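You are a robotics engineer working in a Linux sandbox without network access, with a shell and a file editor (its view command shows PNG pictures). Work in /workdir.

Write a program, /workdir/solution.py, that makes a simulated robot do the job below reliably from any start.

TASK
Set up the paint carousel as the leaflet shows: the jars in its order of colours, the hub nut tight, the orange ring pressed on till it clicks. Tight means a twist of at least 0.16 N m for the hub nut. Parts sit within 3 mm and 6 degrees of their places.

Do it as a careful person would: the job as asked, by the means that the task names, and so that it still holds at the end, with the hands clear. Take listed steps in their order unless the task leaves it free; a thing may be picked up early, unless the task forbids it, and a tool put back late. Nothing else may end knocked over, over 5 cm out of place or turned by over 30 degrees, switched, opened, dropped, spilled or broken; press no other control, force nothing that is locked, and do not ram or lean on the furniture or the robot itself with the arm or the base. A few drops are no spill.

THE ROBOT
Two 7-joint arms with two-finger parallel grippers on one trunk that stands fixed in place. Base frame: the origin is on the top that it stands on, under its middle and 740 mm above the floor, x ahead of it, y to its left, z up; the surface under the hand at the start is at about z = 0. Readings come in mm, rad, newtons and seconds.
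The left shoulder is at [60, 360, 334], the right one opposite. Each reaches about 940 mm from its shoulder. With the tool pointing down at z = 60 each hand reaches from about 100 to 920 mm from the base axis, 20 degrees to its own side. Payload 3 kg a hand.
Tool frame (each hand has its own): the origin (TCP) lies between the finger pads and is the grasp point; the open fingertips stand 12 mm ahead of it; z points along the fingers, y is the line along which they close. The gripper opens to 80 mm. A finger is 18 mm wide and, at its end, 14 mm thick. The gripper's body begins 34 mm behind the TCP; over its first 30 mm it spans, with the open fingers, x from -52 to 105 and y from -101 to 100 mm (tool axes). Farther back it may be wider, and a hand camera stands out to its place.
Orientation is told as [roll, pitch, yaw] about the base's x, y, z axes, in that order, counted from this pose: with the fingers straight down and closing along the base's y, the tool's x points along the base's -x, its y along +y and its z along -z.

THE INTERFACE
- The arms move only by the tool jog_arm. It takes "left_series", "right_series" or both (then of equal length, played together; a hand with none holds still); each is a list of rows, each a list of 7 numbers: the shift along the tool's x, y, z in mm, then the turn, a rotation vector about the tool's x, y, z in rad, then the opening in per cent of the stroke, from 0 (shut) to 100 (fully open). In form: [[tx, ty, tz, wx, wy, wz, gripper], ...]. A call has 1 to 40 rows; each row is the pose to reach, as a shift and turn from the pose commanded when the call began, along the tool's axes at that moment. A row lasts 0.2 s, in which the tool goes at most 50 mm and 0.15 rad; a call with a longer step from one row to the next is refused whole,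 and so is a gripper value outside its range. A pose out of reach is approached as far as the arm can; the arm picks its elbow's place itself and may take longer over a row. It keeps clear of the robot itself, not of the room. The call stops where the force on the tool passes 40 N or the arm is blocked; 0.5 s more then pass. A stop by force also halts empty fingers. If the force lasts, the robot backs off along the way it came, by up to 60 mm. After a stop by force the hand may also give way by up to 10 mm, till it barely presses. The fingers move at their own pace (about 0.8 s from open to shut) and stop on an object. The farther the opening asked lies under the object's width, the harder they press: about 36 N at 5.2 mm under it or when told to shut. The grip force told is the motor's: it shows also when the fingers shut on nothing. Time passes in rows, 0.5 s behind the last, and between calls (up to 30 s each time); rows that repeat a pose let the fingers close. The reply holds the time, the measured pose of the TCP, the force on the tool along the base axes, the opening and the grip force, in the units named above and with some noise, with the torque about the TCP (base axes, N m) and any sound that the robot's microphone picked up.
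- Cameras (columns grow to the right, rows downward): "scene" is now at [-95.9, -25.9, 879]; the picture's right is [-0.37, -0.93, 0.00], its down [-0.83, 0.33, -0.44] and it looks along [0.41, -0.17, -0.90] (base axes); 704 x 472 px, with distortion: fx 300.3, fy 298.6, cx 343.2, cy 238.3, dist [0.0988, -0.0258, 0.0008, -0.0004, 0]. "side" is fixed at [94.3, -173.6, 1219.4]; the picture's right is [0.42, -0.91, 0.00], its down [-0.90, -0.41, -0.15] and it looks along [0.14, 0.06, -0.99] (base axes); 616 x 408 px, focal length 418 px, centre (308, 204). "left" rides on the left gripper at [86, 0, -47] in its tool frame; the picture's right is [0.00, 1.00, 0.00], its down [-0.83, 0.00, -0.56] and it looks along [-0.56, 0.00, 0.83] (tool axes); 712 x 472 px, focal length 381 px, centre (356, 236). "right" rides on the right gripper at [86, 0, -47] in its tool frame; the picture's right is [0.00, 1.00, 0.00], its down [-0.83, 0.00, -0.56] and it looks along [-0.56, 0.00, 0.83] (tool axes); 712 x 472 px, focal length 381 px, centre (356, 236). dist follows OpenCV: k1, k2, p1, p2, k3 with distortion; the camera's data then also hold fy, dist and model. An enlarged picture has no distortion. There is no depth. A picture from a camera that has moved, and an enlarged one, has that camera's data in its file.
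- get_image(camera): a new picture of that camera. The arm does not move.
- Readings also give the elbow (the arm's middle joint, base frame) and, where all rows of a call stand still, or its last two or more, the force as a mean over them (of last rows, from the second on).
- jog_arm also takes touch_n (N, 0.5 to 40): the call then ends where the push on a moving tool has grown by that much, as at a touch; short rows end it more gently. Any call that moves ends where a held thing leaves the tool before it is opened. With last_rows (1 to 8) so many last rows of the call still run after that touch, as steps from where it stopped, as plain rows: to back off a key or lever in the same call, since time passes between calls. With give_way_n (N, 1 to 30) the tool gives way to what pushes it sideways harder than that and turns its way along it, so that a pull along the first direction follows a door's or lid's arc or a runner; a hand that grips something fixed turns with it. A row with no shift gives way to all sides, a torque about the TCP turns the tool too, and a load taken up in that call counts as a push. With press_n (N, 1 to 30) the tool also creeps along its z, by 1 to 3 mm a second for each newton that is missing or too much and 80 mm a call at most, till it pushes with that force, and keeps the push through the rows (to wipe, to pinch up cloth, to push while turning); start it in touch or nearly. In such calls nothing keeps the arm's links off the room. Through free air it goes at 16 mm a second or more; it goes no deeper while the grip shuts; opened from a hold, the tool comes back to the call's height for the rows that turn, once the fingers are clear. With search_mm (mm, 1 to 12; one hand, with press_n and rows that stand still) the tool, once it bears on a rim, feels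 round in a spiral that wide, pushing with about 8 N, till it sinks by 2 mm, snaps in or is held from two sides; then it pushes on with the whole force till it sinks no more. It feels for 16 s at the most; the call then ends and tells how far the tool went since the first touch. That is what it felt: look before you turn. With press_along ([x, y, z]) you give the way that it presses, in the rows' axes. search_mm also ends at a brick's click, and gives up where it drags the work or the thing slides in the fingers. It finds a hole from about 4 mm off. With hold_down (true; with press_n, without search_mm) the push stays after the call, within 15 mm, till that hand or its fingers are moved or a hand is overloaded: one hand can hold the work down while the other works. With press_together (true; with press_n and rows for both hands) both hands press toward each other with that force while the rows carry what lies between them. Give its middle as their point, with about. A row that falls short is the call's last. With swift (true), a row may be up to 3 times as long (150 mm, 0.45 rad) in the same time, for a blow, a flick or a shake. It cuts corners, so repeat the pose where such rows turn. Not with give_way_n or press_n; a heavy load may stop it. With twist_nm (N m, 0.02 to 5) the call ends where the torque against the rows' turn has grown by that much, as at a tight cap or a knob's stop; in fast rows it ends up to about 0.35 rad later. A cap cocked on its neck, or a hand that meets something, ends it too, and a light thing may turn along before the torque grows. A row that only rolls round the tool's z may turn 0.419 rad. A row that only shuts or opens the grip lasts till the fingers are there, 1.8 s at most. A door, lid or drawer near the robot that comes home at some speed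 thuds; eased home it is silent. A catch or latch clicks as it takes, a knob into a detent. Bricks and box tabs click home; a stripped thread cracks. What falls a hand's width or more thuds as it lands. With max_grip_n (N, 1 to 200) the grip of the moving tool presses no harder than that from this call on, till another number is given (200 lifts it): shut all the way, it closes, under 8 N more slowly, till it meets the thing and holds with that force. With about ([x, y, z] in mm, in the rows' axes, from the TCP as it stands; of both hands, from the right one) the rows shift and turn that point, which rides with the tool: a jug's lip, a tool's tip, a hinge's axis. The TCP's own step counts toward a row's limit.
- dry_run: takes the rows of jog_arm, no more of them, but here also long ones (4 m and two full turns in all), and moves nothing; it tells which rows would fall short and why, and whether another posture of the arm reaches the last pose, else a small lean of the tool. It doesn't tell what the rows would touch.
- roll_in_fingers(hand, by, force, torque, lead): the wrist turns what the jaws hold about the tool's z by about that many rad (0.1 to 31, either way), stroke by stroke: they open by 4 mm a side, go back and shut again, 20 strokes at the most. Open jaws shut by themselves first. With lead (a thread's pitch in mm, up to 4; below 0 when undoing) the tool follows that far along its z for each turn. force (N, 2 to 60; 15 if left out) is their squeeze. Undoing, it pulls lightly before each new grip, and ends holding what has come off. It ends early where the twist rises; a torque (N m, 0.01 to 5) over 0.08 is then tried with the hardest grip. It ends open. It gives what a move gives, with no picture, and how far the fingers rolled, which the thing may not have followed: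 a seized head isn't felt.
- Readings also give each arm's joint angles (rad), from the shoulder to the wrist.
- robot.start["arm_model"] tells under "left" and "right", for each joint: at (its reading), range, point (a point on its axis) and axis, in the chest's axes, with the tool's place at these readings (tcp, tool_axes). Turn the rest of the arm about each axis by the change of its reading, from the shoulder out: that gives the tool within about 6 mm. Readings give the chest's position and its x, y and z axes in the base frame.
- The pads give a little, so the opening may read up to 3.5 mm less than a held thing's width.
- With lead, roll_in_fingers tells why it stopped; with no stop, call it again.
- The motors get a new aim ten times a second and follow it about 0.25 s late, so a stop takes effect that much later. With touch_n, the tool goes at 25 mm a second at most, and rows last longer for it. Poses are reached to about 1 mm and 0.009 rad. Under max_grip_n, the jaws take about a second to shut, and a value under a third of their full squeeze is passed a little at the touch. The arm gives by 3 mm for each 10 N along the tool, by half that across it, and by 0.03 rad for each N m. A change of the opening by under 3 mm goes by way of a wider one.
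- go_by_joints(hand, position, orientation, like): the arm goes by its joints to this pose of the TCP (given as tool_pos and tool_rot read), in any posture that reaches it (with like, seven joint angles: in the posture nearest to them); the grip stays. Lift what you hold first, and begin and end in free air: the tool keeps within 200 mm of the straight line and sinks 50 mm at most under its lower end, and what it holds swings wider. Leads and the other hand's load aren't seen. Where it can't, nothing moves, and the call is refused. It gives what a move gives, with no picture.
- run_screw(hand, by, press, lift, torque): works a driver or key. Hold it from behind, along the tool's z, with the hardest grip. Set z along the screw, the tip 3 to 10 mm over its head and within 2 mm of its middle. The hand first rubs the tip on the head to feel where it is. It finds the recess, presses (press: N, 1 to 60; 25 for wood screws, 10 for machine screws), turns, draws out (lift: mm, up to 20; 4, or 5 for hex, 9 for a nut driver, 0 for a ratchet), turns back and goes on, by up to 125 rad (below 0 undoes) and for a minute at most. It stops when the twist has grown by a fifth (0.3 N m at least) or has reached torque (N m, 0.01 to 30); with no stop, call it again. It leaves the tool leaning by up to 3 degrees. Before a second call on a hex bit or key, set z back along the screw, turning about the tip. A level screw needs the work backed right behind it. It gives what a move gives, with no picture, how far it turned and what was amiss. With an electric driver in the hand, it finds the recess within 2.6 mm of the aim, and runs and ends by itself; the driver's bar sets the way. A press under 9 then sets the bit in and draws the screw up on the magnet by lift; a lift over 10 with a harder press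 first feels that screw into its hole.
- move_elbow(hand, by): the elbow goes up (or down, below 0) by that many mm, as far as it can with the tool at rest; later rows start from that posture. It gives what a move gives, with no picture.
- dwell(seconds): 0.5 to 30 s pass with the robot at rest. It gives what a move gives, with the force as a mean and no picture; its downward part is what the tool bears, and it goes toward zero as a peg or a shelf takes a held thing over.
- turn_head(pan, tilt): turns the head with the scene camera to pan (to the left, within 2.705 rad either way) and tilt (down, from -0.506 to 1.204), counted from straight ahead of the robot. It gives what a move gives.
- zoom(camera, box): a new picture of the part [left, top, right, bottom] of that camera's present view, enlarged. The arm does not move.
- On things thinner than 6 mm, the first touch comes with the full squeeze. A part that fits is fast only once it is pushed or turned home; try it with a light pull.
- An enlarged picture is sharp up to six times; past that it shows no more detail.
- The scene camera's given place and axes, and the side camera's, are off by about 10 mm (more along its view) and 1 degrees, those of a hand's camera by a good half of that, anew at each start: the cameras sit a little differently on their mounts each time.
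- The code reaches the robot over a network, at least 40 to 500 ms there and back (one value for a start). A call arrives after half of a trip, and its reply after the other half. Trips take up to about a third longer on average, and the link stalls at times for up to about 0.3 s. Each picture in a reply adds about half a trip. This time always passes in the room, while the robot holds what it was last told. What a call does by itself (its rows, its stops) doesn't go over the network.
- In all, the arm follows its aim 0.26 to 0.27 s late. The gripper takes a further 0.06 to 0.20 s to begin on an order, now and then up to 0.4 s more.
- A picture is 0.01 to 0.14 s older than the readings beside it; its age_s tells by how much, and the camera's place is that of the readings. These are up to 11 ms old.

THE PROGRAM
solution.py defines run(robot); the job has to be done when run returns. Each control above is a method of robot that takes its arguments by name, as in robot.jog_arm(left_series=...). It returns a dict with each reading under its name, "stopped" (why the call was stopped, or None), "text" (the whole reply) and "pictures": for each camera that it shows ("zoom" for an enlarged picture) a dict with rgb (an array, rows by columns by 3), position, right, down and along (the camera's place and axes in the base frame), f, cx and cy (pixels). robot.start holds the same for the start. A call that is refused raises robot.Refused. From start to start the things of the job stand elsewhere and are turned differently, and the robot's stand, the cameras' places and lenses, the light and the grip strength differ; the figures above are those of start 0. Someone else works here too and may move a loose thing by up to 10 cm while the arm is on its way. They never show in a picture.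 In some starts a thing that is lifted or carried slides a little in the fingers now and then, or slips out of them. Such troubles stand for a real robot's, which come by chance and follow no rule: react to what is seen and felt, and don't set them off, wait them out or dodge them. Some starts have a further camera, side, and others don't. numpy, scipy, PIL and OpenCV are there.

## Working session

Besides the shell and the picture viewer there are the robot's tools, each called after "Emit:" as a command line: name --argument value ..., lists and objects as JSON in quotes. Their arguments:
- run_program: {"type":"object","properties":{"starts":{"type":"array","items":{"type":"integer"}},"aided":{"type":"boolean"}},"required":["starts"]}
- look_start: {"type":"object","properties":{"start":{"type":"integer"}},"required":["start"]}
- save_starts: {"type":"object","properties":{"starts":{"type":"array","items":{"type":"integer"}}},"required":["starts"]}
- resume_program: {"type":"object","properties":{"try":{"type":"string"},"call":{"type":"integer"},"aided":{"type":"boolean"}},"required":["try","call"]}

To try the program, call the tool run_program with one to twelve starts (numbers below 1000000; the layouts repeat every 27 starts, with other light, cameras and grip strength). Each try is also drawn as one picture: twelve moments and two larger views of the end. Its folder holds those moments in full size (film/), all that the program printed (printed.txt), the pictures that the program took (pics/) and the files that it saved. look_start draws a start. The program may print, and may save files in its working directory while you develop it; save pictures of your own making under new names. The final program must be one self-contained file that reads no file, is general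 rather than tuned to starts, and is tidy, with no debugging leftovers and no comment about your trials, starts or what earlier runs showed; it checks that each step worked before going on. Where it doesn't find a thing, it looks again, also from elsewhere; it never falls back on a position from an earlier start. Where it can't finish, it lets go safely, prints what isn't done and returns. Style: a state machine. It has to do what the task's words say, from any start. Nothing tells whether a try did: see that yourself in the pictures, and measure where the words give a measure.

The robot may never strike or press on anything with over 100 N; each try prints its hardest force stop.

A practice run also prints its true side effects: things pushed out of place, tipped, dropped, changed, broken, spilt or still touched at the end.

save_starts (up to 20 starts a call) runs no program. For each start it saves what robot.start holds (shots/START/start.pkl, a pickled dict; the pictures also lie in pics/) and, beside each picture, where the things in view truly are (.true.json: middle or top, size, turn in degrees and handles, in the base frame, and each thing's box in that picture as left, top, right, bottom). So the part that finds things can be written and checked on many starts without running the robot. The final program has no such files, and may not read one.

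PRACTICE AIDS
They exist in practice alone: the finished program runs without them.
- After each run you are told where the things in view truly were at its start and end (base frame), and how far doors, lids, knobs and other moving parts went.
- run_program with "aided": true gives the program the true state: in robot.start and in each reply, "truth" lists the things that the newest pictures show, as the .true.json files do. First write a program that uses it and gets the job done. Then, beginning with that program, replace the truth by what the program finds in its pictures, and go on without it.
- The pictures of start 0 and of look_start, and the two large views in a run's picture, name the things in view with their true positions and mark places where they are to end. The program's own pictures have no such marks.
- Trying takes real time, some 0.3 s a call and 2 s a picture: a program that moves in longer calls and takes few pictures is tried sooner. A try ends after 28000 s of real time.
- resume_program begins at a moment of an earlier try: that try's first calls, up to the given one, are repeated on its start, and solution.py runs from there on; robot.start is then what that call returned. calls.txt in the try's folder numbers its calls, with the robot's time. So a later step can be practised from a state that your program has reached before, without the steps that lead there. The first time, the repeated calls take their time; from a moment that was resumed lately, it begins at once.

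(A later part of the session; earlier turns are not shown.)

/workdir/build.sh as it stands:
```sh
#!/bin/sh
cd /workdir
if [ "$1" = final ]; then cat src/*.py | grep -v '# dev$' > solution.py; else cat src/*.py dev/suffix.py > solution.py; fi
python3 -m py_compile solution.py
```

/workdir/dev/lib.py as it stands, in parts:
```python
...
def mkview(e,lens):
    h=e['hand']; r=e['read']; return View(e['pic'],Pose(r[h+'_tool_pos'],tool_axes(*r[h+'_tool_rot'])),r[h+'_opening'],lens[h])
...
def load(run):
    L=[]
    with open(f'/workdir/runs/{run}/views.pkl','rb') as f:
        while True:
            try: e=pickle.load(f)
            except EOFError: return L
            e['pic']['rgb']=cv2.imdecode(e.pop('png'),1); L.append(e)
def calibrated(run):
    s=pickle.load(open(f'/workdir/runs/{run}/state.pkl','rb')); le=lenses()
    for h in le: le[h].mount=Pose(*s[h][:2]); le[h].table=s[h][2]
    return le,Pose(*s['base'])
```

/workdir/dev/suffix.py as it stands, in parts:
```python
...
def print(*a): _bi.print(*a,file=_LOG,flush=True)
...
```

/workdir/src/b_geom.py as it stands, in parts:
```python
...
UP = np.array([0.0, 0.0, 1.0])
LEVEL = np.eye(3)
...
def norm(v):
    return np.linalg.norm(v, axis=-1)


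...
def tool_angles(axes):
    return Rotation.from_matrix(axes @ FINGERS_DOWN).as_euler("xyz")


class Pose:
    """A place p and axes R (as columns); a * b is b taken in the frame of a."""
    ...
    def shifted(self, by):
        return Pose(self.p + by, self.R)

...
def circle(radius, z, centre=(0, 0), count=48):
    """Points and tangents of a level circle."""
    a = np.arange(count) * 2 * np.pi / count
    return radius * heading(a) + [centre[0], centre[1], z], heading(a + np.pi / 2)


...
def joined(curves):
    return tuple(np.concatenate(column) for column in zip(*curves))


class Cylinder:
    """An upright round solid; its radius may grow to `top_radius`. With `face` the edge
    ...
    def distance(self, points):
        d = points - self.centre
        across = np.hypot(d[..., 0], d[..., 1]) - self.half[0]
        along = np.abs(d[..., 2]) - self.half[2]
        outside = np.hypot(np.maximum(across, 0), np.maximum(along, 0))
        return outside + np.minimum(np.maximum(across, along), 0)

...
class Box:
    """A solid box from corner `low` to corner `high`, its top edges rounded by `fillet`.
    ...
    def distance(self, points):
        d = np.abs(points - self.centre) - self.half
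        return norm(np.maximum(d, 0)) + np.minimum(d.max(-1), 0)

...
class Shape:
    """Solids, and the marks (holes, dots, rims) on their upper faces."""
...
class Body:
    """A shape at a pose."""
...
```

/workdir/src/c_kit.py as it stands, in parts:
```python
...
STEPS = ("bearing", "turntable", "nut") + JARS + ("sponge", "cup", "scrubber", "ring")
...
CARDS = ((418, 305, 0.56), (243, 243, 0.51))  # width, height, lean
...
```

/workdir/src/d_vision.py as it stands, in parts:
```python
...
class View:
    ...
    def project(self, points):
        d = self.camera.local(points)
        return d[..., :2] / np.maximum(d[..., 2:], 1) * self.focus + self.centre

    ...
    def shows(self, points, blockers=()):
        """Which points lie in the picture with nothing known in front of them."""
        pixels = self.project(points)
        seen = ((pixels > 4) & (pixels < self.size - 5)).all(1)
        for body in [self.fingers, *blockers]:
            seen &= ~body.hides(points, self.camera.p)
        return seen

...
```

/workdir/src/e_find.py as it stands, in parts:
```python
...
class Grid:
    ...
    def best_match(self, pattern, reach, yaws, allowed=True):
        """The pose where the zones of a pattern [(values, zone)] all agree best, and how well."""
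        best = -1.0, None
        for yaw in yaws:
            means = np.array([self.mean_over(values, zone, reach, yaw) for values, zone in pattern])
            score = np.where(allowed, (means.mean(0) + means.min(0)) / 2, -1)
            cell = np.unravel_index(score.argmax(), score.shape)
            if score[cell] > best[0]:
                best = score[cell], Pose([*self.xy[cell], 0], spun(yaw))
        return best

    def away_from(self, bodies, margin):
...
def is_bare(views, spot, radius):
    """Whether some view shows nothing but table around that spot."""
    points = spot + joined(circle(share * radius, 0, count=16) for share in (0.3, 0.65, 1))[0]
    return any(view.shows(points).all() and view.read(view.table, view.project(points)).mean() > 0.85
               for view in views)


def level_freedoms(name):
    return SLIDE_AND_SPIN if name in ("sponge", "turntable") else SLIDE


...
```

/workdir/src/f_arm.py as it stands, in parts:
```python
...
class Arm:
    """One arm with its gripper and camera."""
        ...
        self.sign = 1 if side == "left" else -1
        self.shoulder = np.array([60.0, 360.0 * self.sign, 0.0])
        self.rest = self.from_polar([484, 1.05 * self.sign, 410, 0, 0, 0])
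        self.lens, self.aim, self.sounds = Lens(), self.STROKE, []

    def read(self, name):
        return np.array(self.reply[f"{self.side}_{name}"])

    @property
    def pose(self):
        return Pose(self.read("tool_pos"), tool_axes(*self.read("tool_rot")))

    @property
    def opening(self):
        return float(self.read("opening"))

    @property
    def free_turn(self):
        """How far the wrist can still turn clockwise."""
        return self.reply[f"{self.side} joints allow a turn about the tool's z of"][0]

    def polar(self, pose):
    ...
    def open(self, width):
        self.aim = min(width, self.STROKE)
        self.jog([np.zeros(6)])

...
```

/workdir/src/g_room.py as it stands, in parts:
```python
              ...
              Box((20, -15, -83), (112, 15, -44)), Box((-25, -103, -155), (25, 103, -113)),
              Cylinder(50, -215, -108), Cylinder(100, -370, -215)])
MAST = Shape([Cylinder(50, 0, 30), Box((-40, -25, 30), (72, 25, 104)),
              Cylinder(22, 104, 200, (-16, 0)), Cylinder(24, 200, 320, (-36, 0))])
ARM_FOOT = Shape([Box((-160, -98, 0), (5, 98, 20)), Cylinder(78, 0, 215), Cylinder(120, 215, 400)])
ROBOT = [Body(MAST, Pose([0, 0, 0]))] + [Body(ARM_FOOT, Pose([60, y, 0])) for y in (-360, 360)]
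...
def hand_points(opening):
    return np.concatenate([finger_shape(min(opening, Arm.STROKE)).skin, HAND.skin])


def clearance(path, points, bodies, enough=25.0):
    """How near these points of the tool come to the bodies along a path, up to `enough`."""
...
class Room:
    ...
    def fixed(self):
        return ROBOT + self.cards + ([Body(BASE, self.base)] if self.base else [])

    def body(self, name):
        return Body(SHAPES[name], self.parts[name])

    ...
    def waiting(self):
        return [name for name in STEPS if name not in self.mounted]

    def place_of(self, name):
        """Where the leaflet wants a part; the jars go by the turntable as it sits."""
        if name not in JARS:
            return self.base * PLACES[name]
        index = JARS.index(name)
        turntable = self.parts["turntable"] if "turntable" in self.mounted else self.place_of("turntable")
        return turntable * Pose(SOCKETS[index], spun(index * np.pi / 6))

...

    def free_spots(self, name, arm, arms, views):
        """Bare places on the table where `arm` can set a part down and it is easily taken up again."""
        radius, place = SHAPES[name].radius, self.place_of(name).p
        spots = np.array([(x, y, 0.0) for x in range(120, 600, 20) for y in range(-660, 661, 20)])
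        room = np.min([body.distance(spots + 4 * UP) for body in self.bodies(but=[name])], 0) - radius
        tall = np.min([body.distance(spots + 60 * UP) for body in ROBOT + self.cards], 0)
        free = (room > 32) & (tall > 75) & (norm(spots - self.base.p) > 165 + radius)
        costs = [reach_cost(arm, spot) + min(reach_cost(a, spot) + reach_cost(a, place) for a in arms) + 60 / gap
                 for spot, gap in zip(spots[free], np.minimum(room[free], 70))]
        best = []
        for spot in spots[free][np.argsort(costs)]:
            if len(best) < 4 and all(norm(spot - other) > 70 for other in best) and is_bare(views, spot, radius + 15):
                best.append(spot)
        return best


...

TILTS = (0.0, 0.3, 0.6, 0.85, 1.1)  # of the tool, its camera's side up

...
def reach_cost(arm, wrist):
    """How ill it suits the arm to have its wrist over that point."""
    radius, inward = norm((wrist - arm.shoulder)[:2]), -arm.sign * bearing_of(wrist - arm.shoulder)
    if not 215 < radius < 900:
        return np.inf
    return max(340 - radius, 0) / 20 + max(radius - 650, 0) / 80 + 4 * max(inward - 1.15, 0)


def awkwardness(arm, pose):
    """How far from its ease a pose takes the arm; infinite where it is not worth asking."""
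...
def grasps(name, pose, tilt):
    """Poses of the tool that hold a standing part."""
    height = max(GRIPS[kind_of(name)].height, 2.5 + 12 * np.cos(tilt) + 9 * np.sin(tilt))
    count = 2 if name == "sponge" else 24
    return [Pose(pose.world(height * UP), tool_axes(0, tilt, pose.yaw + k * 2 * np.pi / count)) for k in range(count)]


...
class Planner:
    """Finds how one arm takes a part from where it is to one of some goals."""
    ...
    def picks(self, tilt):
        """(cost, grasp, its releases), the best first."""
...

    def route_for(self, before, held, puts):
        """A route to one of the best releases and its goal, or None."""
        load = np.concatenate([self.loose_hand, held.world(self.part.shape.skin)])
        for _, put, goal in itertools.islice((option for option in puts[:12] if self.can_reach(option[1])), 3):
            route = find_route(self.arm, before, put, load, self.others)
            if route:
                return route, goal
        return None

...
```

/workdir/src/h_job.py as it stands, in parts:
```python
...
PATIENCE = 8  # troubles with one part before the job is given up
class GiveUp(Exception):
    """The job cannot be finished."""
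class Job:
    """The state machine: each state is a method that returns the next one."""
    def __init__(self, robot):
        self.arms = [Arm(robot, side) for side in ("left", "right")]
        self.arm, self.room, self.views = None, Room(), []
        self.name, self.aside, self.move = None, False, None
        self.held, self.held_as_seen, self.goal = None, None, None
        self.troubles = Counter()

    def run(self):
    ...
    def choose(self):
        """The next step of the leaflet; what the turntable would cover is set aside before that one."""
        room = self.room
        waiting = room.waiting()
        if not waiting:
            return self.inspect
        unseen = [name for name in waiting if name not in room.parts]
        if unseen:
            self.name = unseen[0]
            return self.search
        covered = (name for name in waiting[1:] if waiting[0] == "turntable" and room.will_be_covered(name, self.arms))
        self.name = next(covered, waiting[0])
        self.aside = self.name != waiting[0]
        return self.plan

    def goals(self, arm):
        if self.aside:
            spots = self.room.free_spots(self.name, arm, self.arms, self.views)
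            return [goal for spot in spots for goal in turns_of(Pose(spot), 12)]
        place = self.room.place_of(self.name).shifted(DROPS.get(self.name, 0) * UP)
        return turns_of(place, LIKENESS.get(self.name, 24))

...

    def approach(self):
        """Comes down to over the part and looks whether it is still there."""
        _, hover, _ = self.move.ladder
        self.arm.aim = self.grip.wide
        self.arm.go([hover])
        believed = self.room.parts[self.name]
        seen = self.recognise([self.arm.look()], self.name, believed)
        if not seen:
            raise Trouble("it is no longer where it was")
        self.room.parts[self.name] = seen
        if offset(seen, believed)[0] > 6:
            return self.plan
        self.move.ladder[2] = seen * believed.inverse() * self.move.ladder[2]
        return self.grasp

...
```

```bash
cd /workdir; cat > /tmp/t9.py <<'E'
exec(open('/workdir/dev/lib.py').read())
D,TR=pickle.load(open('/tmp/tones.pkl','rb'))
class R: start={}
arms=[Arm(R,'left'),Arm(R,'right')]
for s,name in ((35,'bearing'),(37,'bearing'),(38,'sponge')):
    run=f'026_start{s}'; le,base=calibrated(run); P=pickle.load(open(f'runs/{run}/parts.pkl','rb')); V=[mkview(e,le) for e in load(run)[:4]]
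    j=Job(R); j.arms=arms; j.views=V; room=j.room; room.base=base
    room.cards=[Body(Shape([Box((0,-w/2,0),(2,w/2,h))],bulk=[Box((0,-w/2,-60),(140,w/2,h))]),Pose(*c)) for c,(w,h,l) in zip(P.pop('cards'),CARDS)]
    room.parts={n:Pose(*v) for n,v in P.items()}
    print(s,room.parts[name].p,[room.free_spots(name,a,arms,V) for a in arms])
    B={n:room.body(n) for n in room.parts if n!=name}|{'fix%d'%i:b for i,b in enumerate(room.fixed())}
    if name=='bearing':
      for t in TILTS:
        o=[]
        for g in grasps(name,room.parts[name],t):
            c={n:clearance([g,g.shifted(-62*g.R[:,2])],hand_points(72),[b]) for n,b in B.items()}; n=min(c,key=c.get)
            o.append('%s%.0f'%(n[:4],c[n])+('L' if awkwardness(arms[0],g)<99 else '')+('R' if awkwardness(arms[1],g)<99 else ''))
        print(t,*o)
    else:
        for n in STEPS[:15]: room.parts[n]=room.place_of(n); room.mounted.add(n)
        B={n:room.body(n) for n in room.parts if n!=name}
        for g in grasps(name,room.place_of(name),0):
            c={n:clearance([g,g.shifted(62*UP)],hand_points(48),[b]) for n,b in B.items()}; print(g.p,g.yaw,{n:round(v) for n,v in c.items() if v<20},[awkwardness(a,g) for a in arms])
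E
python3 /tmp/t9.py
```

```text
35 [ 40.36 -98.33   0.  ] [[array([560., 420.,   0.]), array([400., 420.,   0.]), array([580., 340.,   0.]), array([480., 420.,   0.])], [array([500.,  60.,   0.]), array([ 560., -660.,    0.]), array([ 560., -560.,    0.]), array([ 500., -600.,    0.])]]
0.0 fix0-21LR fix0-23LR fix0-25LR fix0-14LR cup-5LR cup-5LR fix01LR fix01LR fix02LR fix01LR fix0-5LR fix0-20LR fix0-21LR fix0-23LR fix0-25LR fix0-14LR cup-5LR fix0-21LR fix0-24LR fix0-24LR fix0-24LR fix0-12LR fix0-5LR fix0-20LR
0.3 fix0-21LR fix0-24LR fix0-25LR fix0-25LR fix0-18LR fix0-22LR fix0-14LR fix0-15LR fix0-19LR fix0-20LR fix0-22LR fix0-23LR fix0-21LR fix0-24LR fix0-20LR fix1-13LR fix1-36L fix1-53L fix1-59L fix1-58L fix1-46L fix1-26L fix1-1LR fix0-14LR
0.6 fix0-21LR fix0-24LR fix0-25LR fix0-25LR fix0-24LR fix0-23LR fix0-24LR fix0-25LR fix0-24LR fix0-24LR fix0-25LR fix0-25LR fix0-21LR fix0-24LR fix0-14LR fix1-20L fix1-72L fix1-92L fix1-76L fix1-86L fix1-90L fix1-48L cup-4LR fix0-6LR
0.85 fix0-19LR fix0-22LR fix0-24LR fix0-25LR fix0-25LR fix2-35LR fix2-28LR fix2-27LR fix0-25LR fix0-25LR fix0-24LR fix0-24LR fix0-21LR fix0-22LR fix0-9LR fix1-13L fix1-54L fix1-91L fix1-73L fix1-84L fix1-86L fix1-25L cup-19LR cup-14LR
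1.1 cup-17LR cup-23LR fix0-25LR fix0-25LR fix0-25LR fix2-37LR fix2-49LR fix2-33LR fix0-24LR fix0-25LR fix0-25LR fix0-25LR fix0-21LR fix0-20LR fix0-4LR nut0L fix1-32L fix1-75L fix1-72L fix1-74L fix1-63L cup-18L cup-22LR cup-18LR
37 [ 171.03 -213.82    0.  ] [[array([540., 420.,   0.]), array([420., 420.,   0.]), array([400., 280.,   0.]), array([500., 100.,   0.])], [array([500., 100.,   0.]), array([220.,  20.,   0.]), array([ 540., -660.,    0.]), array([ 580., -600.,    0.])]]
0.0 fix1-36L fix1-36L fix1-36L fix1-36L fix1-36L fix1-36L fix1-36L fix1-36L fix1-36L fix1-36L fix1-36L fix1-36L fix1-36L fix1-36L fix1-36L fix1-36L fix1-36L fix1-36L fix1-36L fix1-36L fix1-36L fix1-36L fix1-36L fix1-36L
0.3 oran-7LR oran-9LR oran1LR teal2LR teal2LR fix5-1LR fix5-1LR fix5-1LR fix1-2LR fix1-17L fix1-32L fix1-49L fix1-66L fix1-61L fix1-58L fix1-59L fix1-59L fix1-58L fix1-61L fix1-66L fix1-50L fix1-32L fix1-17L oran-3LR
0.6 oran-6LR oran-11LR oran-8LR oran-2LR teal-8LR oran-17LR oran-12LR oran-17LR fix0-13LR fix0-18LR fix0-11LR fix1-31L fix1-59L fix1-65L fix1-71L fix1-58L fix1-58L fix1-71L fix1-65L fix1-60L fix1-32L fix1-9LR fix51LR oran-0LR
0.85 fix5-10LR oran-11LR oran-15LR oran-9LR teal-14LR oran-16LR fix5-13LR oran-16LR teal-11LR teal-12LR oran-14LR fix1-11L fix1-35L fix1-68L fix1-73L fix1-73L fix1-73L fix1-72L fix1-70L fix1-36L fix5-16L fix5-12LR fix5-7LR fix5-2LR
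1.1 fix5-18LR fix5-19LR fix5-19LR fix5-18LR oran-16LR fix5-19LR fix5-13LR fix0-24LR fix0-20LR fix0-22LR oran-17LR oran-11LR fix1-35L fix1-69L fix1-74L fix1-74L fix1-76L fix1-72L fix1-70L fix1-36L fix5-16LR fix5-19LR fix5-15LR fix5-11LR
38 [279.56 449.1    0.  ] [[array([540., 460.,   0.]), array([440., 500.,   0.]), array([ 460., -100.,    0.]), array([320., 640.,   0.])], [array([ 580., -300.,    0.]), array([ 540., -440.,    0.]), array([ 540., -360.,    0.]), array([ 440., -460.,    0.])]]
[405.    19.42  30.  ] -1.5707963267948923 {'cup': -5, 'turntable': 11} [np.float64(3.809214648787335), np.float64(0.00706159369872914)]
[405.    19.42  30.  ] 1.5707963267949008 {'green': 7, 'blue': 11, 'cup': -5, 'turntable': 1, 'teal': -12} [np.float64(0.0010263203714568903), np.float64(3.6422387533994693)]
```

```bash
cd /workdir; cat dev/selfc.py; sed -n 1,53p dev/kin0.py | cut -c1-200; python3 - <<'E'
import pickle
s=pickle.load(open('/workdir/shots/0/start.pkl','rb'))
print(s.keys()); print({k:(v if k not in('left','right') else list(v.keys())) for k,v in s['arm_model'].items()})
E
```

```text
exec(open('dev/base0.py').read()); exec(open('dev/kin0.py').read())
np.set_printoptions(precision=2,suppress=True,linewidth=200)
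st=pickle.load(open('shots/0/start.pkl','rb')); K={h:Kin(st,h) for h in('left','right')}
def unit(v): return v/np.linalg.norm(v,axis=-1,keepdims=True)
def balls(k,q):
    p,R,P,A=k.fk(q); s=-k.side
    S,U,E,W,F=P[:,1],P[:,2],P[:,3],P[:,4],P[:,6]; a2=A[:,1]*s;a4=A[:,3]*s;a6=A[:,5]*s; f=A[:,4]*s; z=R[:,:,2]; up=np.array([0,0,1.])
    near=[(S-up*170,60),(S-up*110-a2*20,60),(S-up*50-a2*55,58),(S-a2*75,57),(S,57),(S+a2*75,57),(S+.2*(U-S)+a2*55,58),(S+.4*(U-S)+a2*15,60),(S+.6*(U-S),58)]
    mid=[(S+.8*(U-S),58),(E+a4*55,57),(E-a4*55,57),(W-f*290,58),(W-f*220,56),(W-f*165+a6*35,48)]
    far=[(W-f*110+a6*80,32),(W-f*60+a6*85,36),(W+a6*75,55),(W,54),(F-z*115,52),(F-z*75,48),(F-z*35,48)]
    far+=[(p+R@np.array([x,y,zz]),r) for x,y,zz,r in [(0,y,zz,26) for y in(-76,-38,0,38,76) for zz in(-58,-85)]+[(82,0,-55,24),(45,0,-65,24),(-28,0,-60,24),(0,45,-12,14),(0,-45,-12,14)]]
    f=lambda L:(np.stack([c for c,r in L],1),np.array([r for c,r in L]))
    return f(near),f(mid),f(far)
def gap(a,b):
    d=np.linalg.norm(a[0][:,:,None]-b[0][:,None],axis=-1)-a[1][:,None]-b[1]; d=d.reshape(len(d),-1); return d.min(1),np.unravel_index(d.argmin(1),(len(a[1]),len(b[1])))
S=pickle.load(open('runs/009_start0/S.pkl','rb'))
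for s in S:
    h=s['h']; o='left' if h=='right' else 'right'
    n,m,f=balls(K[h],np.array([s['q']])); no,mo,fo=balls(K[o],np.array([s['qo']]))
    pole=(np.array([[[-7-.183*(z-104),0,z] for z in range(104,900,20)]]),np.full(40,14.))
    b0=lambda sg:(np.array([[[60,sg*360,70],[0,sg*360,60],[-30,sg*360,50]]]),np.array([75,85,80.]))
    cat=lambda *a:(np.concatenate([x[0] for x in a],1),np.concatenate([x[1] for x in a]))
    g=[gap(f,n),gap(cat(m,f),pole),gap(f,b0(K[h].side)),gap(cat(m,f),cat(no,mo,b0(K[o].side)))]
    if h=='right' or 'other' in str(s['why']): print(h[0],np.round(s['p']),[(int(x[0][0]),int(x[1][0][0]),int(x[1][1][0])) for x in g],'other' if 'other' in str(s['why']) else 'body' if 'body' in str(s['why']) else 'joint')
def skew_rot(axis, q):
    K=np.array([[0,-axis[2],axis[1]],[axis[2],0,-axis[0]],[-axis[1],axis[0],0]])
    return np.eye(3)+np.sin(q)[:,None,None]*K+(1-np.cos(q))[:,None,None]*(K@K)
class Kin:
    def __init__(s,start,h):
        m=start['arm_model'][h]; c=np.array(start['chest position'])
        s.at=np.array(m['at']); s.lo,s.hi=np.array(m['range']).T
        s.pt=np.array(m['point'])+c; s.ax=np.array(m['axis'],float); s.ax/=np.linalg.norm(s.ax,axis=1)[:,None]
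        s.tcp=np.array(m['tcp'])+c; s.Rt=np.array(m['tool_axes']).T; s.side=1 if h=='left' else -1
    def fk(s,q):
        q=np.atleast_2d(q); n=len(q); R=np.tile(np.eye(3),(n,1,1)); t=np.zeros((n,3)); P=[];A=[]
        for j in range(7):
            P.append(R@s.pt[j]+t); A.append(R@s.ax[j])
            R=R@skew_rot(s.ax[j],q[:,j]-s.at[j]); t=P[-1]-R@s.pt[j]
        return R@s.tcp+t,R@s.Rt,np.stack(P,1),np.stack(A,1)
    def ik(s,p,R,q3,q=None,it=25):
        p=np.atleast_2d(p).astype(float); R=R.reshape(-1,3,3); n=len(p)
        if q is None:
            az=-s.side*np.arctan2(p[:,1]-s.pt[0,1],p[:,0]-s.pt[0,0])
            q=np.tile([0,0.1,0,2.2,0,0.85,0.],(n,1)); q[:,0]=az-q3; q[:,2]=q3
            _,R1,_,_=s.fk(q); D=R1.transpose(0,2,1)@R
            a=np.arctan2(D[:,1,0]-D[:,0,1],D[:,0,0]+D[:,1,1])*np.sign(s.ax[6]@s.Rt[:,2])
            mid=(s.lo[6]+s.hi[6])/2; q[:,6]=(a-mid+np.pi)%(2*np.pi)-np.pi+mid
        q=q.copy(); free=[0,1,3,4,5,6]
        for i in range(it):
            p1,R1,P,A=s.fk(q)
            e=np.concatenate([(p-p1)/300,Rot.from_matrix(R@R1.transpose(0,2,1)).as_rotvec()],1)
            J=np.concatenate([np.cross(A,p1[:,None]-P)/300,A],2)[:,free].transpose(0,2,1)
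            d=np.linalg.solve(J.transpose(0,2,1)@J+1e-3*np.eye(6),(J.transpose(0,2,1)@e[:,:,None]))[:,:,0]
            d*=np.minimum(1,0.5/np.maximum(np.abs(d).max(1),1e-9))[:,None]
            q[:,free]+=d; q=np.clip(q,s.lo,s.hi)
        ok=(np.linalg.norm(e[:,:3],axis=1)*300<1)&(np.linalg.norm(e[:,3:],axis=1)<0.005)
        return q,ok
def jgo(b,h,p,rpy,q3s=(0,-.4,.4,-.8,.8,-1.2,1.2)):
    k=Kin(b.r.start,h); R=rot_of(rpy); n=len(q3s)
    q,ok=k.ik(np.tile(p,(n,1)),np.tile(R,(n,1,1)),np.array(q3s))
    for qi in q[ok]:
        try:
            t0=b.last['clock']
            r=b.call('go_by_joints',hand=h,position=[float(x) for x in p],orientation=[float(x) for x in rpy],like=[float(x) for x in qi])
            print('  like',np.round(qi,2),'got',r[h+'_joint angles'],'err',np.round(np.array(r[h+'_tool_pos'])-p,1),'dt',round(r['clock']-t0,1))
            return r
        except b.r.Refused as e: print('  refused',np.round(qi,2),e)
    print('  NO WAY',h,p,rpy,ok)
def jview(b,h,P,dist,yaw,pitch=0,size=None,tag=''):
    R=rot_of([0,pitch,yaw]); c=np.array(P,float)-dist*(R@np.array([-.5627,0,.8267]))
    p=c-R@np.array([86,0,-47.])
    if jgo(b,h,p,[0,pitch,yaw]) is None: return
    rd=b.call('dwell',seconds=0.5)
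    r=b.call('get_image',camera=h) if size is None else b.zoom_at(h,P,size)
    pic=list(r['pictures'].values())[0]
    b.log.append(dict(hand=h,tag=tag,pic=pic,truth=r.get('truth'),read={k:v for k,v in rd.items() if k not in('pictures','text')}))
    pickle.dump(b.log,open('log.pkl','wb'))
dict_keys(['stopped', 'text', 'clock', 'left_tool_pos', 'left_tool_rot', 'left_contact_force', 'left_moment', 'left_opening', 'left_grip_force', 'left_joint angles', 'left_elbow', 'right_tool_pos', 'right_tool_rot', 'right_contact_force', 'right_moment', 'right_opening', 'right_grip_force', 'right_joint angles', 'right_elbow', 'chest position', 'chest axes', 'head pan, tilt', 'pictures', 'arm_model'])
{'left': ['at', 'range', 'point', 'axis', 'slides', 'tcp', 'tool_axes'], 'right': ['at', 'range', 'point', 'axis', 'slides', 'tcp', 'tool_axes']}
```

```bash
cd /workdir; python3 - <<'E'
p='src/g_room.py'; s=open(p).read()
s=s.replace("Cylinder(100, -370, -215)","Cylinder(70, -370, -215)")
s=s.replace("Cylinder(78, 0, 215), Cylinder(120, 215, 400)])","Cylinder(78, 0, 400)])")
s=s.replace("TILTS = (0.0, 0.3, 0.6, 0.85, 1.1)","TILTS = (0.0, 0.3, -0.15, 0.6, -0.3, 0.85, 1.1)")
s=s.replace("9 * np.sin(tilt))","9 * abs(np.sin(tilt)))")
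old=s[s.index("        free = (room > 32)"):s.index("        return best\n")]
s=s.replace(old,'''        free = ((room > 34) & (tall > 75) & (norm(spots - self.base.p) > 165 + radius)
                & (norm(spots - self.parts[name].p) > 40))
        costs = [reach_cost(arm, spot) + min(reach_cost(a, spot) + reach_cost(a, place) for a in arms)
                 + 60 / gap + norm(spot - place) / 500 for spot, gap in zip(spots[free], np.minimum(room[free], 70))]
        best = []
        for spot in spots[free][np.argsort(costs)]:
            if len(best) < 4 and all(norm(spot - other) > 70 for other in best) and is_bare(views, spot, radius + 28):
                best.append(spot)
''')
s=s.replace('''    def free_spots(''','''    def nearest_loose(self, point, but):
        """The small loose part that is nearest to a point, if one is near enough to hinder a hand."""
        distances = {name: self.body(name).distance(point) for name in self.waiting()
                     if name in self.parts and name not in (*but, "turntable")}
        return min((name for name in distances if distances[name] < 170), key=distances.get, default=None)

    def free_spots(''')
s=s.replace('''    def route_for(''','''    @property
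    def is_crowded_out(self):
        """Whether there are grasps, but no room for the hand at the goals."""
        return bool(self.put_costs) and min(self.put_costs.values()) == np.inf

    def route_for(''')
open(p,'w').write(s)
p='src/e_find.py'; s=open(p).read()
old=s[s.index("    points = spot + joined("):s.index("def level_freedoms")]
s=s.replace(old,'''    rings = np.array([spot + circle(share * radius, 0, count=24)[0] for share in (0.2, 0.6, 1)])
    return any(view.shows(rings[-1]).all() and view.read(view.table, view.project(rings)).mean(1).min() > 0.85
               for view in views)


''')
open(p,'w').write(s)
p='src/f_arm.py'; s=open(p).read()
s=s.replace('''        return self.reply[f"{self.side} joints allow a turn about the tool's z of"][0]''','''        return self.WRIST_SPAN + self.sign * (self.read("joint angles")[6] - self.WRIST_MIDDLE)''')
open(p,'w').write(s)
p='src/h_job.py'; s=open(p).read()
old=s[s.index('''        if self.aside:
            raise GiveUp(f"{self.name}: no arm'''):s.index("    def approach(self)")]
s=s.replace(old,'''        return self.make_room if self.aside or any(p.is_crowded_out for p in planners) else self.set_aside

    def set_aside(self):
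        self.aside = True
        self.asides[self.name] += 1
        if self.asides[self.name] > PATIENCE:
            raise GiveUp(f"{self.name}: no arm can take it to its place")
        return self.plan

    def make_room(self):
        """Turns to the neighbour that keeps the hand from the part, or from its place."""
        room = self.room
        self.hemmed_in.append(self.name)
        crowded = room.parts[self.name] if self.aside else room.place_of(self.name)
        neighbour = room.nearest_loose(crowded.p, but=self.hemmed_in)
        if not neighbour:
            raise GiveUp(f"{self.hemmed_in[0]}: no arm can get at it")
        self.name = neighbour
        return self.set_aside

''')
s=s.replace("        self.troubles = Counter()\n","        self.troubles, self.asides, self.hemmed_in = Counter(), Counter(), []\n")
s=s.replace('''        self.aside = self.name != waiting[0]
        return self.plan''','''        self.aside, self.hemmed_in = False, []
        return self.plan if self.name == waiting[0] else self.set_aside''')
open(p,'w').write(s)
E
cat > /tmp/t8.py <<'E'
exec(open('/workdir/dev/lib.py').read())
D,TR=pickle.load(open('/tmp/tones.pkl','rb'))
class R: start={}
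import builtins
pr=builtins.print; print=lambda *a:None
def fake(self,picks,travel):
    c,pick,puts=picks[0]; self.c=c; return (self,pick,puts[0][2])
Planner.search=fake
Job.use=lambda s,a:setattr(s,'arm',a)
for s in map(int,sys.argv[1:]):
    run=f'026_start{s}'; le,base=calibrated(run); P=pickle.load(open(f'runs/{run}/parts.pkl','rb')); V=[mkview(e,le) for e in load(run)[:4]]
    if s==38: P['teal']=(TR[s]['teal'][0],LEVEL)
    j=Job(R); j.views=V; room=j.room; room.base=base
    room.cards=[Body(Shape([Box((0,-w/2,0),(2,w/2,h))],bulk=[Box((0,-w/2,-60),(140,w/2,h))]),Pose(*c)) for c,(w,h,l) in zip(P.pop('cards'),CARDS)]
    room.parts={n:Pose(*v) for n,v in P.items()}; t=time.time(); out=[]; st=j.choose
    try:
      while st!=j.inspect:
        st=st()
        if st==j.approach:
            p,pick,g=j.move; room.parts[j.name]=g
            if not j.aside: room.mounted.add(j.name)
            if j.aside or p.c>9: out.append('%s %s t%.1f c%.0f%s'%(j.name,p.arm.side[0],tool_angles(pick.R)[1],p.c,' ->%d,%d'%tuple(g.p[:2]) if j.aside else ''))
            st=j.choose
    except GiveUp as e: out.append(str(e))
    pr(s,'%.0fs'%(time.time()-t),' | '.join(out))
E
(python3 /tmp/t8.py 27 28 29 30 31 32 > /tmp/o1 2>&1 &  python3 /tmp/t8.py 33 34 35 36 37 38 > /tmp/o2 2>&1; wait); cat /tmp/o1 /tmp/o2
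```

```text
27 37s bearing l t0.0 c10 | purple l t0.0 c3 ->400,160 | white l t0.0 c4 ->500,340 | sponge r t0.0 c3 ->580,-640 | red r t0.3 c13 ->480,-360 | scrubber l t0.0 c10
28 42s bearing r t0.0 c10 | nut r t0.0 c4 ->480,-400 | blue r t0.0 c4 ->500,-500 | black r t0.0 c4 ->500,40 | white r t0.0 c10 | cup r t-0.1 c8 ->380,200
29 27s bearing r t0.0 c12 | sponge r t0.0 c4 ->500,-320 | pink r t-0.3 c9 ->520,-220
30 39s bearing l t0.0 c11 | nut l t0.0 c5 ->520,320 | brown l t0.0 c3 ->440,280 | ring l t0.0 c3 ->540,440 | blue r t0.0 c9 | pink r t0.6 c13 ->260,80
31 24s bearing l t0.0 c9 | orange r t0.0 c4 ->460,-200 | red r t0.0 c9 | yellow r t0.3 c14 ->480,-180
32 41s nut l t0.0 c6 ->480,380 | yellow l t0.0 c4 ->580,400 | grey l t0.0 c4 ->400,460 | cup l t0.0 c3 ->460,60 | cup l t0.0 c3 ->340,80 | sponge r t0.0 c13
33 38s bearing l t0.0 c10 | nut l t0.0 c6 ->460,400 | orange l t0.0 c4 ->520,20 | sponge l t0.0 c11 ->580,420 | cup l t0.0 c3 ->380,200 | pink r t0.0 c11 | sponge l t0.0 c9
34 38s nut l t0.0 c4 ->500,460 | orange l t0.0 c3 ->400,460 | sponge l t0.0 c5 ->200,20 | sponge l t0.0 c4 ->440,320 | yellow r t0.3 c13 ->460,-420
35 32s bearing l t0.0 c12 | nut l t0.0 c8 ->580,360 | red l t0.0 c4 ->500,220 | sponge l t0.0 c7 ->420,380 | orange r t0.0 c10 | yellow r t-0.1 c7 ->320,120 | purple r t0.0 c9 | sponge l t0.0 c9
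36 33s blue r t0.0 c4 ->500,-360 | grey r t0.0 c3 ->480,100 | red r t0.0 c9 | yellow r t0.0 c10
37 40s bearing l t0.0 c12 | nut l t0.0 c7 ->400,360 | orange l t0.0 c4 ->220,20 | yellow l t0.0 c5 ->400,260 | scrubber l t0.0 c3 ->560,400 | red r t-0.1 c18 ->500,100 | green l t0.0 c9 | pink l t-0.1 c14 ->480,-40
38 40s nut r t0.0 c6 ->220,-60 | red r t0.0 c5 ->460,-100 | blue l t0.0 c4 ->540,460 | yellow r t0.0 c9 | teal r t-0.1 c11 ->420,-120 | brown l t0.0 c9 | black l t0.0 c9 | cup l t0.0 c4 ->420,-120
```

```bash
cd /workdir; ./build.sh
```

```text
(no output)
```

Emit:
run_program --starts '[0,4]' --aided true

```text
start 0: the program ran to its end; ended at 861 s after 534 calls; force stops 0; side effects: none; picture: runs/027_start0/film.png
truly, at the start (base frame, mm): thrust bearing middle [94.0, -160.0, 6.0], turned 36.0 degrees; turntable middle [321.0, -549.0, 16.0], turned 112.0 degrees; red paint jar middle [86.0, 46.0, 21.0], turned 6.0 degrees; orange paint jar middle [241.0, 78.0, 21.0], turned -119.0 degrees; yellow paint jar middle [392.0, 331.0, 21.0], turned 142.0 degrees; green paint jar middle [301.0, 149.0, 21.0], turned 138.0 degrees; teal paint jar middle [438.0, 85.0, 21.0], turned 11.0 degrees; blue paint jar middle [361.0, 38.0, 21.0], turned -153.0 degrees; purple paint jar middle [325.0, -32.0, 21.0], turned -44.0 degrees; pink paint jar middle [482.0, -85.0, 21.0], turned -102.0 degrees; brown paint jar middle [170.0, 20.0, 21.0], turned 125.0 degrees; black paint jar middle [202.0, 152.0, 21.0], turned 160.0 degrees; grey paint jar middle [387.0, 245.0, 21.0], turned 169.0 degrees; white paint jar middle [216.0, -163.0, 21.0], turned 16.0 degrees; rinse cup middle [512.0, 5.0, 28.0], turned -110.0 degrees; brush scrubber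 middle [419.0, -37.0, 24.0], turned 84.0 degrees
truly, at the end (base frame, mm): thrust bearing middle [320.0, -160.0, 51.0], turned 66.0 degrees; turntable middle [320.0, -160.0, 73.0], turned -92.0 degrees; red paint jar middle [232.0, -157.0, 83.0], turned 65.0 degrees; orange paint jar middle [243.0, -202.0, 83.0], turned -106.0 degrees; yellow paint jar middle [273.0, -235.0, 83.0], turned 139.0 degrees; green paint jar middle [317.0, -249.0, 83.0], turned 31.0 degrees; teal paint jar middle [361.0, -237.0, 83.0], turned -65.0 degrees; blue paint jar middle [394.0, -206.0, 83.0], turned 178.0 degrees; purple paint jar middle [408.0, -162.0, 83.0], turned -46.0 degrees; pink paint jar middle [397.0, -119.0, 83.0], turned -59.0 degrees; brown paint jar middle [366.0, -85.0, 83.0], turned 108.0 degrees; black paint jar middle [202.0, 152.0, 21.0], turned 160.0 degrees; grey paint jar middle [387.0, 245.0, 21.0], turned 169.0 degrees; white paint jar middle [581.0, 339.0, 21.0], turned -14.0 degrees; rinse cup middle [512.0, 5.0, 28.0], turned -110.0 degrees; brush scrubber middle [419.0, -37.0, 24.0], turned 84.0 degrees
left: ['brown', 'black', 'grey', 'white', 'sponge', 'cup', 'scrubber', 'ring'] {'brown': 1}

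start 4: the program ran to its end; ended at 551 s after 339 calls; force stops 0; side effects: yellow jar is still touched; picture: runs/027_start4/film.png
truly, at the start (base frame, mm): thrust bearing middle [168.0, -116.0, 6.0], turned 1.0 degrees; turntable middle [381.0, -368.0, 16.0], turned -81.0 degrees; red paint jar middle [517.0, 146.0, 21.0], turned 47.0 degrees; orange paint jar middle [228.0, 114.0, 21.0], turned -108.0 degrees; yellow paint jar middle [65.0, 222.0, 21.0], turned -100.0 degrees; green paint jar middle [481.0, 411.0, 21.0], turned 31.0 degrees; teal paint jar middle [543.0, 577.0, 21.0], turned -158.0 degrees; blue paint jar middle [345.0, 465.0, 21.0], turned -17.0 degrees; purple paint jar middle [300.0, 281.0, 21.0], turned 169.0 degrees; pink paint jar middle [407.0, 409.0, 21.0], turned 170.0 degrees; brown paint jar middle [394.0, 232.0, 21.0], turned -27.0 degrees; black paint jar middle [338.0, 344.0, 21.0], turned 19.0 degrees; grey paint jar middle [568.0, 425.0, 21.0], turned 96.0 degrees; white paint jar middle [644.0, 186.0, 21.0], turned -169.0 degrees; rinse cup middle [492.0, -28.0, 28.0], turned -27.0 degrees; brush scrubber middle [236.0, 443.0, 24.0], turned -151.0 degrees
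truly, at the end (base frame, mm): thrust bearing middle [370.0, 90.0, 51.0], turned 31.0 degrees; turntable middle [370.0, 90.0, 73.0], turned -84.0 degrees; red paint jar middle [283.0, 81.0, 83.0], turned 7.0 degrees; orange paint jar middle [298.0, 38.0, 83.0], turned -134.0 degrees; yellow paint jar middle [301.0, 781.0, 396.0], turned -130.0 degrees; green paint jar middle [481.0, 411.0, 21.0], turned 31.0 degrees; teal paint jar middle [543.0, 577.0, 21.0], turned -158.0 degrees; blue paint jar middle [345.0, 465.0, 21.0], turned -17.0 degrees; purple paint jar middle [300.0, 281.0, 21.0], turned 169.0 degrees; pink paint jar middle [407.0, 409.0, 21.0], turned 170.0 degrees; brown paint jar middle [394.0, 232.0, 21.0], turned -27.0 degrees; black paint jar middle [338.0, 344.0, 21.0], turned 19.0 degrees; grey paint jar middle [568.0, 425.0, 21.0], turned 96.0 degrees; white paint jar middle [644.0, 186.0, 21.0], turned -169.0 degrees; rinse cup middle [492.0, -28.0, 28.0], turned -27.0 degrees; brush scrubber middle [236.0, 443.0, 24.0], turned -151.0 degrees
left: ['yellow', 'green', 'teal', 'blue', 'purple', 'pink', 'brown', 'black', 'grey', 'white', 'sponge', 'cup', 'scrubber', 'ring'] {'yellow': 1}
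```

```bash
cd /workdir; grep -v '^    ' runs/027_start0/log.txt | grep -v '^\(CHOOSE\|APPROACH\|GRASP\|CARRY\|ALIGN\|SEAT\|RELEASE\|VERIFY\|SET_DOWN\)' | cut -c1-190 | sed -n 1,140p
```

```text
WAKE None real 0
SURVEY None real 2
CALIBRATE None real 22
   right 5 [ 320.01 -160.18    0.  ] -0.0009505024422269431 (np.float64(0.7407600208224883), 1921) [5.15 1.52 8.12] [-4.3  -0.47  4.72]
   left 5 [ 319.95 -160.17    0.  ] 0.0008346966805213981 (np.float64(0.6913333333333334), 1500) [-4.48 -2.56 15.86] [-0.89 -2.65  4.63]
LOCATE None real 43
   parts {'bearing': [94.0, -160.0], 'nut': [455.0, -324.0], 'red': [86.0, 46.0], 'orange': [241.0, 78.0], 'yellow': [391.0, 331.0], 'green': [301.0, 149.0], 'teal': [438.0, 85.0], 'blue': [
PLAN bearing real 65
   offers 0.0  [('left', 24, np.float64(9.9))]
   recognise bearing [  94.23 -159.88    0.  ] [0.34 0.1  0.  ] 0.000 q 0.62 n 102 [ 0.46 -0.11  0.22] 0.918676
   held [ 0.9  0.  17.3] seen [-1.28  0.   18.29] [-0.  0.  0.] (np.float64(0.7746478873239436), 71)
   slid [0.09 0.   0.2 ] [ 0.    0.01 -0.  ] (np.float64(0.8309859154929577), 71)
   seat [-0.29 -0.56  0.4 ]
   recognise bearing [ 319.53 -159.31   45.  ] [-0.45  0.87  0.  ] 0.000 q 0.61 n 97 [-0.54 -0.08  0.19] 1.3486438
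PLAN purple real 97
   offers 0.0 aside [('left', 24, np.float64(3.3)), ('right', 24, np.float64(3.4))]
   recognise purple [324.9  -30.95   0.  ] [0.03 1.13 0.  ] 0.000 q 0.71 n 82 [-0.91  0.22  0.83] 0.7162788
   held [-0.48  0.   34.3 ] seen [-1.15  0.   33.65] [0.   0.05 0.  ] (np.float64(0.7142857142857143), 35)
   slid [ 1.29  0.   -1.11] [-0.    0.04 -0.  ] (np.float64(0.8571428571428571), 35)
   recognise purple [399.53 158.82   0.  ] [-0.47 -1.18  0.  ] 0.000 q 0.79 n 82 [-1.04  0.3   0.94] 1.4504331
PLAN white real 126
   offers 0.0 aside [('left', 13, np.float64(4.3)), ('right', 13, np.float64(8.1))]
   recognise white [ 215.3  -163.19    0.  ] [-0.75 -0.89  0.  ] 0.000 q 0.79 n 82 [ 0.2  -0.1   0.19] 0.70797306
   held [-0.1  0.  34. ] seen [ 1.01  0.   31.02] [-0.    0.05 -0.  ] (np.float64(0.9428571428571428), 35)
   slid [ 0.18  0.   -0.03] [-0.    0.03 -0.  ] (np.float64(0.8571428571428571), 35)
   recognise white [579.97 340.07   0.  ] [-0.03  0.07  0.  ] 0.000 q 0.80 n 82 [ 0.12 -0.1   0.2 ] 0.9508619
PLAN sponge real 157
   offers 0.0 aside [('left', 2, np.float64(4.8)), ('right', 2, np.float64(3.4))]
   recognise sponge [ 485.16 -235.33    0.  ] [-0.24 -0.14  0.  ] 0.035 q 0.71 n 86 [-0.13  0.03 -0.56] 1.1851578
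   held [-0.3  0.  24.8] seen [-4.27  0.   22.96] [ 0.   -0.13 -0.  ] (np.float64(0.75), 64)
   slid [0.09 0.   0.33] [ 0.    0.03 -0.  ] (np.float64(0.828125), 64)
   recognise sponge [ 580.86 -639.66    0.  ] [0.86 0.34 0.  ] 0.021 q 0.56 n 86 [ 0.1   0.   -0.57] 0.18364292
PLAN turntable real 195
   offers 0.0  [('right', 24, np.float64(6.4))]
   recognise turntable [ 320.92 -549.37    0.  ] [0.74 0.51 0.  ] -0.000 q 0.73 n 431 None False
   held [ 0.47  0.   22.3 ] seen [ 1.    0.   21.26] [ 0.   -0.01  0.01] (np.float64(0.86), 100)
   slid [ 0.07  0.   -0.05] [0. 0. 0.] (np.float64(0.8415841584158416), 101)
   seat [-0.75  1.11 -0.4 ]
   recognise turntable [ 319.48 -159.79   57.  ] [-0.49  0.39  0.  ] -0.010 q 0.70 n 421 None False
   carousel -0.58 deg q 0.58 n 417
PLAN nut real 240
   offers 0.0  [('left', 12, np.float64(6.5)), ('right', 12, np.float64(4.9))]
   recognise nut [ 454.44 -324.31    0.  ] [-0.28  0.01  0.  ] 0.000 q 0.89 n 79 [ 0.05  0.12 -0.74] 1.4245828
   held [-0.5  0.  18.4] seen [-0.37  0.   18.27] [-0.    0.02  0.  ] (np.float64(0.9), 80)
   slid [-0.58 -0.    0.29] [-0. -0. -0.] (np.float64(0.810126582278481), 79)
THREAD nut real 261
TIGHTEN nut real 357
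   recognise nut [ 319.52 -159.64   89.  ] [-0.46  0.54  0.  ] 0.000 q 0.86 n 79 [-0.12  0.1  -0.71] 1.2062136
PLAN red real 371
   offers 0.0  []
PLAN red real 371
   offers 0.0 aside []
   offers 0.3 aside [('left', 1, np.float64(13.5)), ('right', 1, np.float64(13.3))]
   recognise red [85.45 46.65  0.  ] [-0.76  0.92  0.  ] 0.000 q 0.85 n 80 [-1.26  0.98  0.17] 0.9249258
   held [-10.19   0.    32.23] seen [-8.64 -0.   28.82] [ 0.   -0.02  0.  ] (np.float64(0.8392857142857143), 56)
   slid [-0.21  0.    0.42] [-0.  0.  0.] (np.float64(0.7142857142857143), 56)
   recognise red [ 480.24 -359.72    0.  ] [0.24 0.28 0.  ] 0.000 q 0.81 n 81 [-1.17  1.04  0.12] 0.6069325
PLAN red real 405
   offers 0.0  [('left', 24, np.float64(6.0)), ('right', 24, np.float64(7.2))]
   recognise red [ 480.65 -360.42    0.  ] [ 0.41 -0.7   0.  ] 0.000 q 0.71 n 82 [-1.15  0.98  0.14] 0.45533234
   held [-0.4  0.  34.1] seen [-1.76  0.   33.36] [-0.   -0.01 -0.  ] (np.float64(0.7818181818181819), 55)
   slid [ 1.06  0.   -1.48] [-0.   -0.03  0.  ] (np.float64(0.8888888888888888), 54)
   carousel -0.70 deg q 0.71 n 260
   seat [ 0.1  -0.05  0.69]
   recognise red [ 232.05 -159.01   62.  ] [0.06 0.09 0.  ] 0.000 q 0.63 n 82 [-1.02  0.58  0.22] 1.5950596
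PLAN orange real 453
   offers 0.0  [('left', 24, np.float64(4.3)), ('right', 24, np.float64(8.7))]
   recognise orange [240.67  79.23   0.  ] [-0.38  1.59  0.  ] 0.000 q 0.76 n 82 [-0.54  0.6  -0.76] 1.3146372
   held [-1.17  0.   34.6 ] seen [-1.07  0.   31.78] [-0. -0.  0.] (np.float64(0.75), 36)
   slid [-0.52  0.    1.72] [-0.    0.08 -0.  ] (np.float64(0.75), 36)
   carousel -1.37 deg q 0.69 n 315
   seat [ 0.62 -0.55  0.4 ]
   recognise orange [ 242.72 -202.2    62.  ] [-0.02  0.14  0.  ] 0.000 q 0.86 n 69 [-0.7   0.61 -0.79] 1.9704152
PLAN yellow real 482
   offers 0.0  [('left', 24, np.float64(4.5)), ('right', 24, np.float64(9.8))]
   recognise yellow [390.86 331.57   0.  ] [-0.58  0.72  0.  ] 0.000 q 0.76 n 82 [-0.06  0.07 -1.11] 1.4521289
   held [ 0.71  0.   33.6 ] seen [ 1.23  0.   31.51] [-0.    0.08  0.  ] (np.float64(0.7777777777777778), 36)
   slid [-0.13 -0.    0.43] [-0.   -0.01 -0.  ] (np.float64(0.9166666666666666), 36)
   carousel -0.56 deg q 0.67 n 340
   seat [-0.23 -0.03 -0.1 ]
   recognise yellow [ 274.28 -235.47   62.  ] [-0.96  0.49  0.  ] 0.000 q 0.80 n 70 [-0.06  0.07 -1.19] 1.6798687
PLAN green real 510
   offers 0.0  [('left', 24, np.float64(5.1)), ('right', 24, np.float64(6.8))]
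   recognise green [300.82 149.53   0.  ] [-0.25  0.97  0.  ] 0.000 q 0.66 n 83 [-0.36 -0.75 -0.36] 0.35244933
   held [ 0.17  0.   34.7 ] seen [ 0.89  0.   32.6 ] [-0.    0.08 -0.  ] (np.float64(0.8888888888888888), 36)
   slid [-1.37  0.    5.64] [ 0.   -0.06  0.  ] (np.float64(0.5869565217391305), 46)
   carousel -0.09 deg q 0.41 n 382
   seat [ 0.4 -0.  -0.6]
   recognise green [ 319.92 -248.72   62.  ] [ 0.09 -0.55  0.  ] 0.000 q 0.52 n 83 [-0.43 -0.5  -0.15] 1.4026853
PLAN teal real 534
   offers 0.0  [('left', 24, np.float64(4.0)), ('right', 24, np.float64(4.3))]
   recognise teal [438.14  86.17   0.  ] [0.18 1.35 0.  ] 0.000 q 0.70 n 82 [-0.33 -1.13  0.28] 0.85632795
   held [ 0.17  0.   34.4 ] seen [-0.61  0.   33.76] [-0.    0.06 -0.  ] (np.float64(0.8888888888888888), 36)
   slid [ 0.76  0.   -1.14] [ 0.   -0.05  0.  ] (np.float64(0.6666666666666666), 36)
   carousel -0.18 deg q 0.41 n 432
   seat [ 0.36 -0.09  0.99]
   recognise teal [ 362.75 -236.64   62.  ] [-0.99 -0.12  0.  ] 0.000 q 0.58 n 83 [-0.31 -0.56  0.25] 1.8573341
PLAN blue real 559
   offers 0.0  [('left', 14, np.float64(3.7)), ('right', 14, np.float64(4.7))]
   recognise blue [361.21  38.6    0.  ] [-0.45  0.66  0.  ] 0.000 q 0.68 n 82 [-0.8  -0.61  0.88] 0.88760024
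   held [ 0.23  0.   34.4 ] seen [-0.11 -0.   33.63] [0.   0.07 0.  ] (np.float64(0.8055555555555556), 36)
   slid [ 1.08 -0.    0.85] [-0.   -0.07  0.  ] (np.float64(0.5945945945945946), 37)
   carousel -1.00 deg q 0.46 n 471
   seat [0.25 0.14 0.21]
   recognise blue [ 393.96 -206.93   62.  ] [-1.45 -1.43  0.  ] 0.000 q 0.63 n 82 [-0.55 -0.31  0.68] 1.6446592
PLAN purple real 583
   offers 0.0  [('left', 24, np.float64(3.5)), ('right', 24, np.float64(3.5))]
   recognise purple [399.15 158.3    0.  ] [-0.39 -0.52  0.  ] 0.000 q 0.74 n 82 [-1.08  0.28  0.91] 1.6202985
   held [ 0.19  0.   34.5 ] seen [ 0.5  0.  32.8] [-0.    0.04  0.  ] (np.float64(0.8888888888888888), 36)
   slid [-2.6   0.    4.67] [ 0.   -0.12  0.  ] (np.float64(0.5652173913043478), 46)
   carousel -2.43 deg q 0.39 n 511
   seat [-0.27  0.27 -0.06]
   recognise purple [ 407.69 -161.99   62.  ] [-0.21  1.92  0.  ] 0.000 q 0.67 n 82 [-0.93  0.27  0.9 ] 0.8550558
PLAN pink real 608
   offers 0.0  [('left', 9, np.float64(5.2)), ('right', 9, np.float64(5.6))]
   recognise pink [482.25 -83.95   0.  ] [-0.08  1.58  0.  ] 0.000 q 0.79 n 82 [-0.19  0.4   0.41] 0.42251962
   held [-0.18  0.   33.  ] seen [ 0.08  0.   30.16] [-0.   -0.02  0.  ] (np.float64(0.7647058823529411), 34)
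   slid [-0.61 -0.    1.04] [-0.    0.04 -0.  ] (np.float64(0.8529411764705882), 34)
   carousel -2.00 deg q 0.53 n 509
   seat [ 0.54 -0.21  0.3 ]
   recognise pink [ 398.09 -119.24   62.  ] [ 0.41 -0.37  0.  ] 0.000 q 0.79 n 82 [-0.33  0.43  0.42] 0.56081045
PLAN brown real 639
   offers 0.0  [('left', 13, np.float64(4.3)), ('right', 13, np.float64(4.3))]
   recognise brown [170.    19.73   0.  ] [-0.09 -0.7   0.  ] 0.000 q 0.66 n 82 [-1.06  0.25 -0.12] 1.5498558
   held [ 0.52  0.   34.  ] seen [ 1.06  0.   32.3 ] [-0.   -0.02  0.  ] (np.float64(0.7777777777777778), 36)
   slid [-1.53 -0.    3.01] [ 0.   -0.09 -0.  ] (np.float64(0.5652173913043478), 46)
   carousel -2.65 deg q 0.54 n 510
   seat [-0.67 -0.24 -0.41]
   recognise brown [365.08 -84.89  62.  ] [-2.38  1.2   0.  ] 0.000 q 0.72 n 82 [-0.84  0.25 -0.13] 0.6226347
  TROUBLE it is not seen in its place
brown: it is not seen in its place
RECOVER brown real 668
SEARCH brown real 669
   parts {'black': [203.0, 152.0], 'cup': [512.0, 6.0], 'scrubber': [419.0, -37.0]}
   parts {'black': [203.0, 152.0], 'grey': [387.0, 245.0], 'white': [581.0, 339.0], 'sponge': [580.0, -640.0], 'cup': [512.0, 5.0], 'scrubber': [419.0, -38.0], 'ring': [471.0, 226.0]}
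   parts {'ring': [472.0, 227.0]}
   parts {'black': [202.0, 152.0], 'grey': [386.0, 244.0], 'white': [581.0, 339.0], 'cup': [512.0, 5.0], 'scrubber': [419.0, -38.0], 'ring': [471.0, 226.0]}
   parts {'cup': [513.0, 6.0], 'scrubber': [420.0, -36.0]}
   parts {}
brown: it is not to be seen anywhere
```

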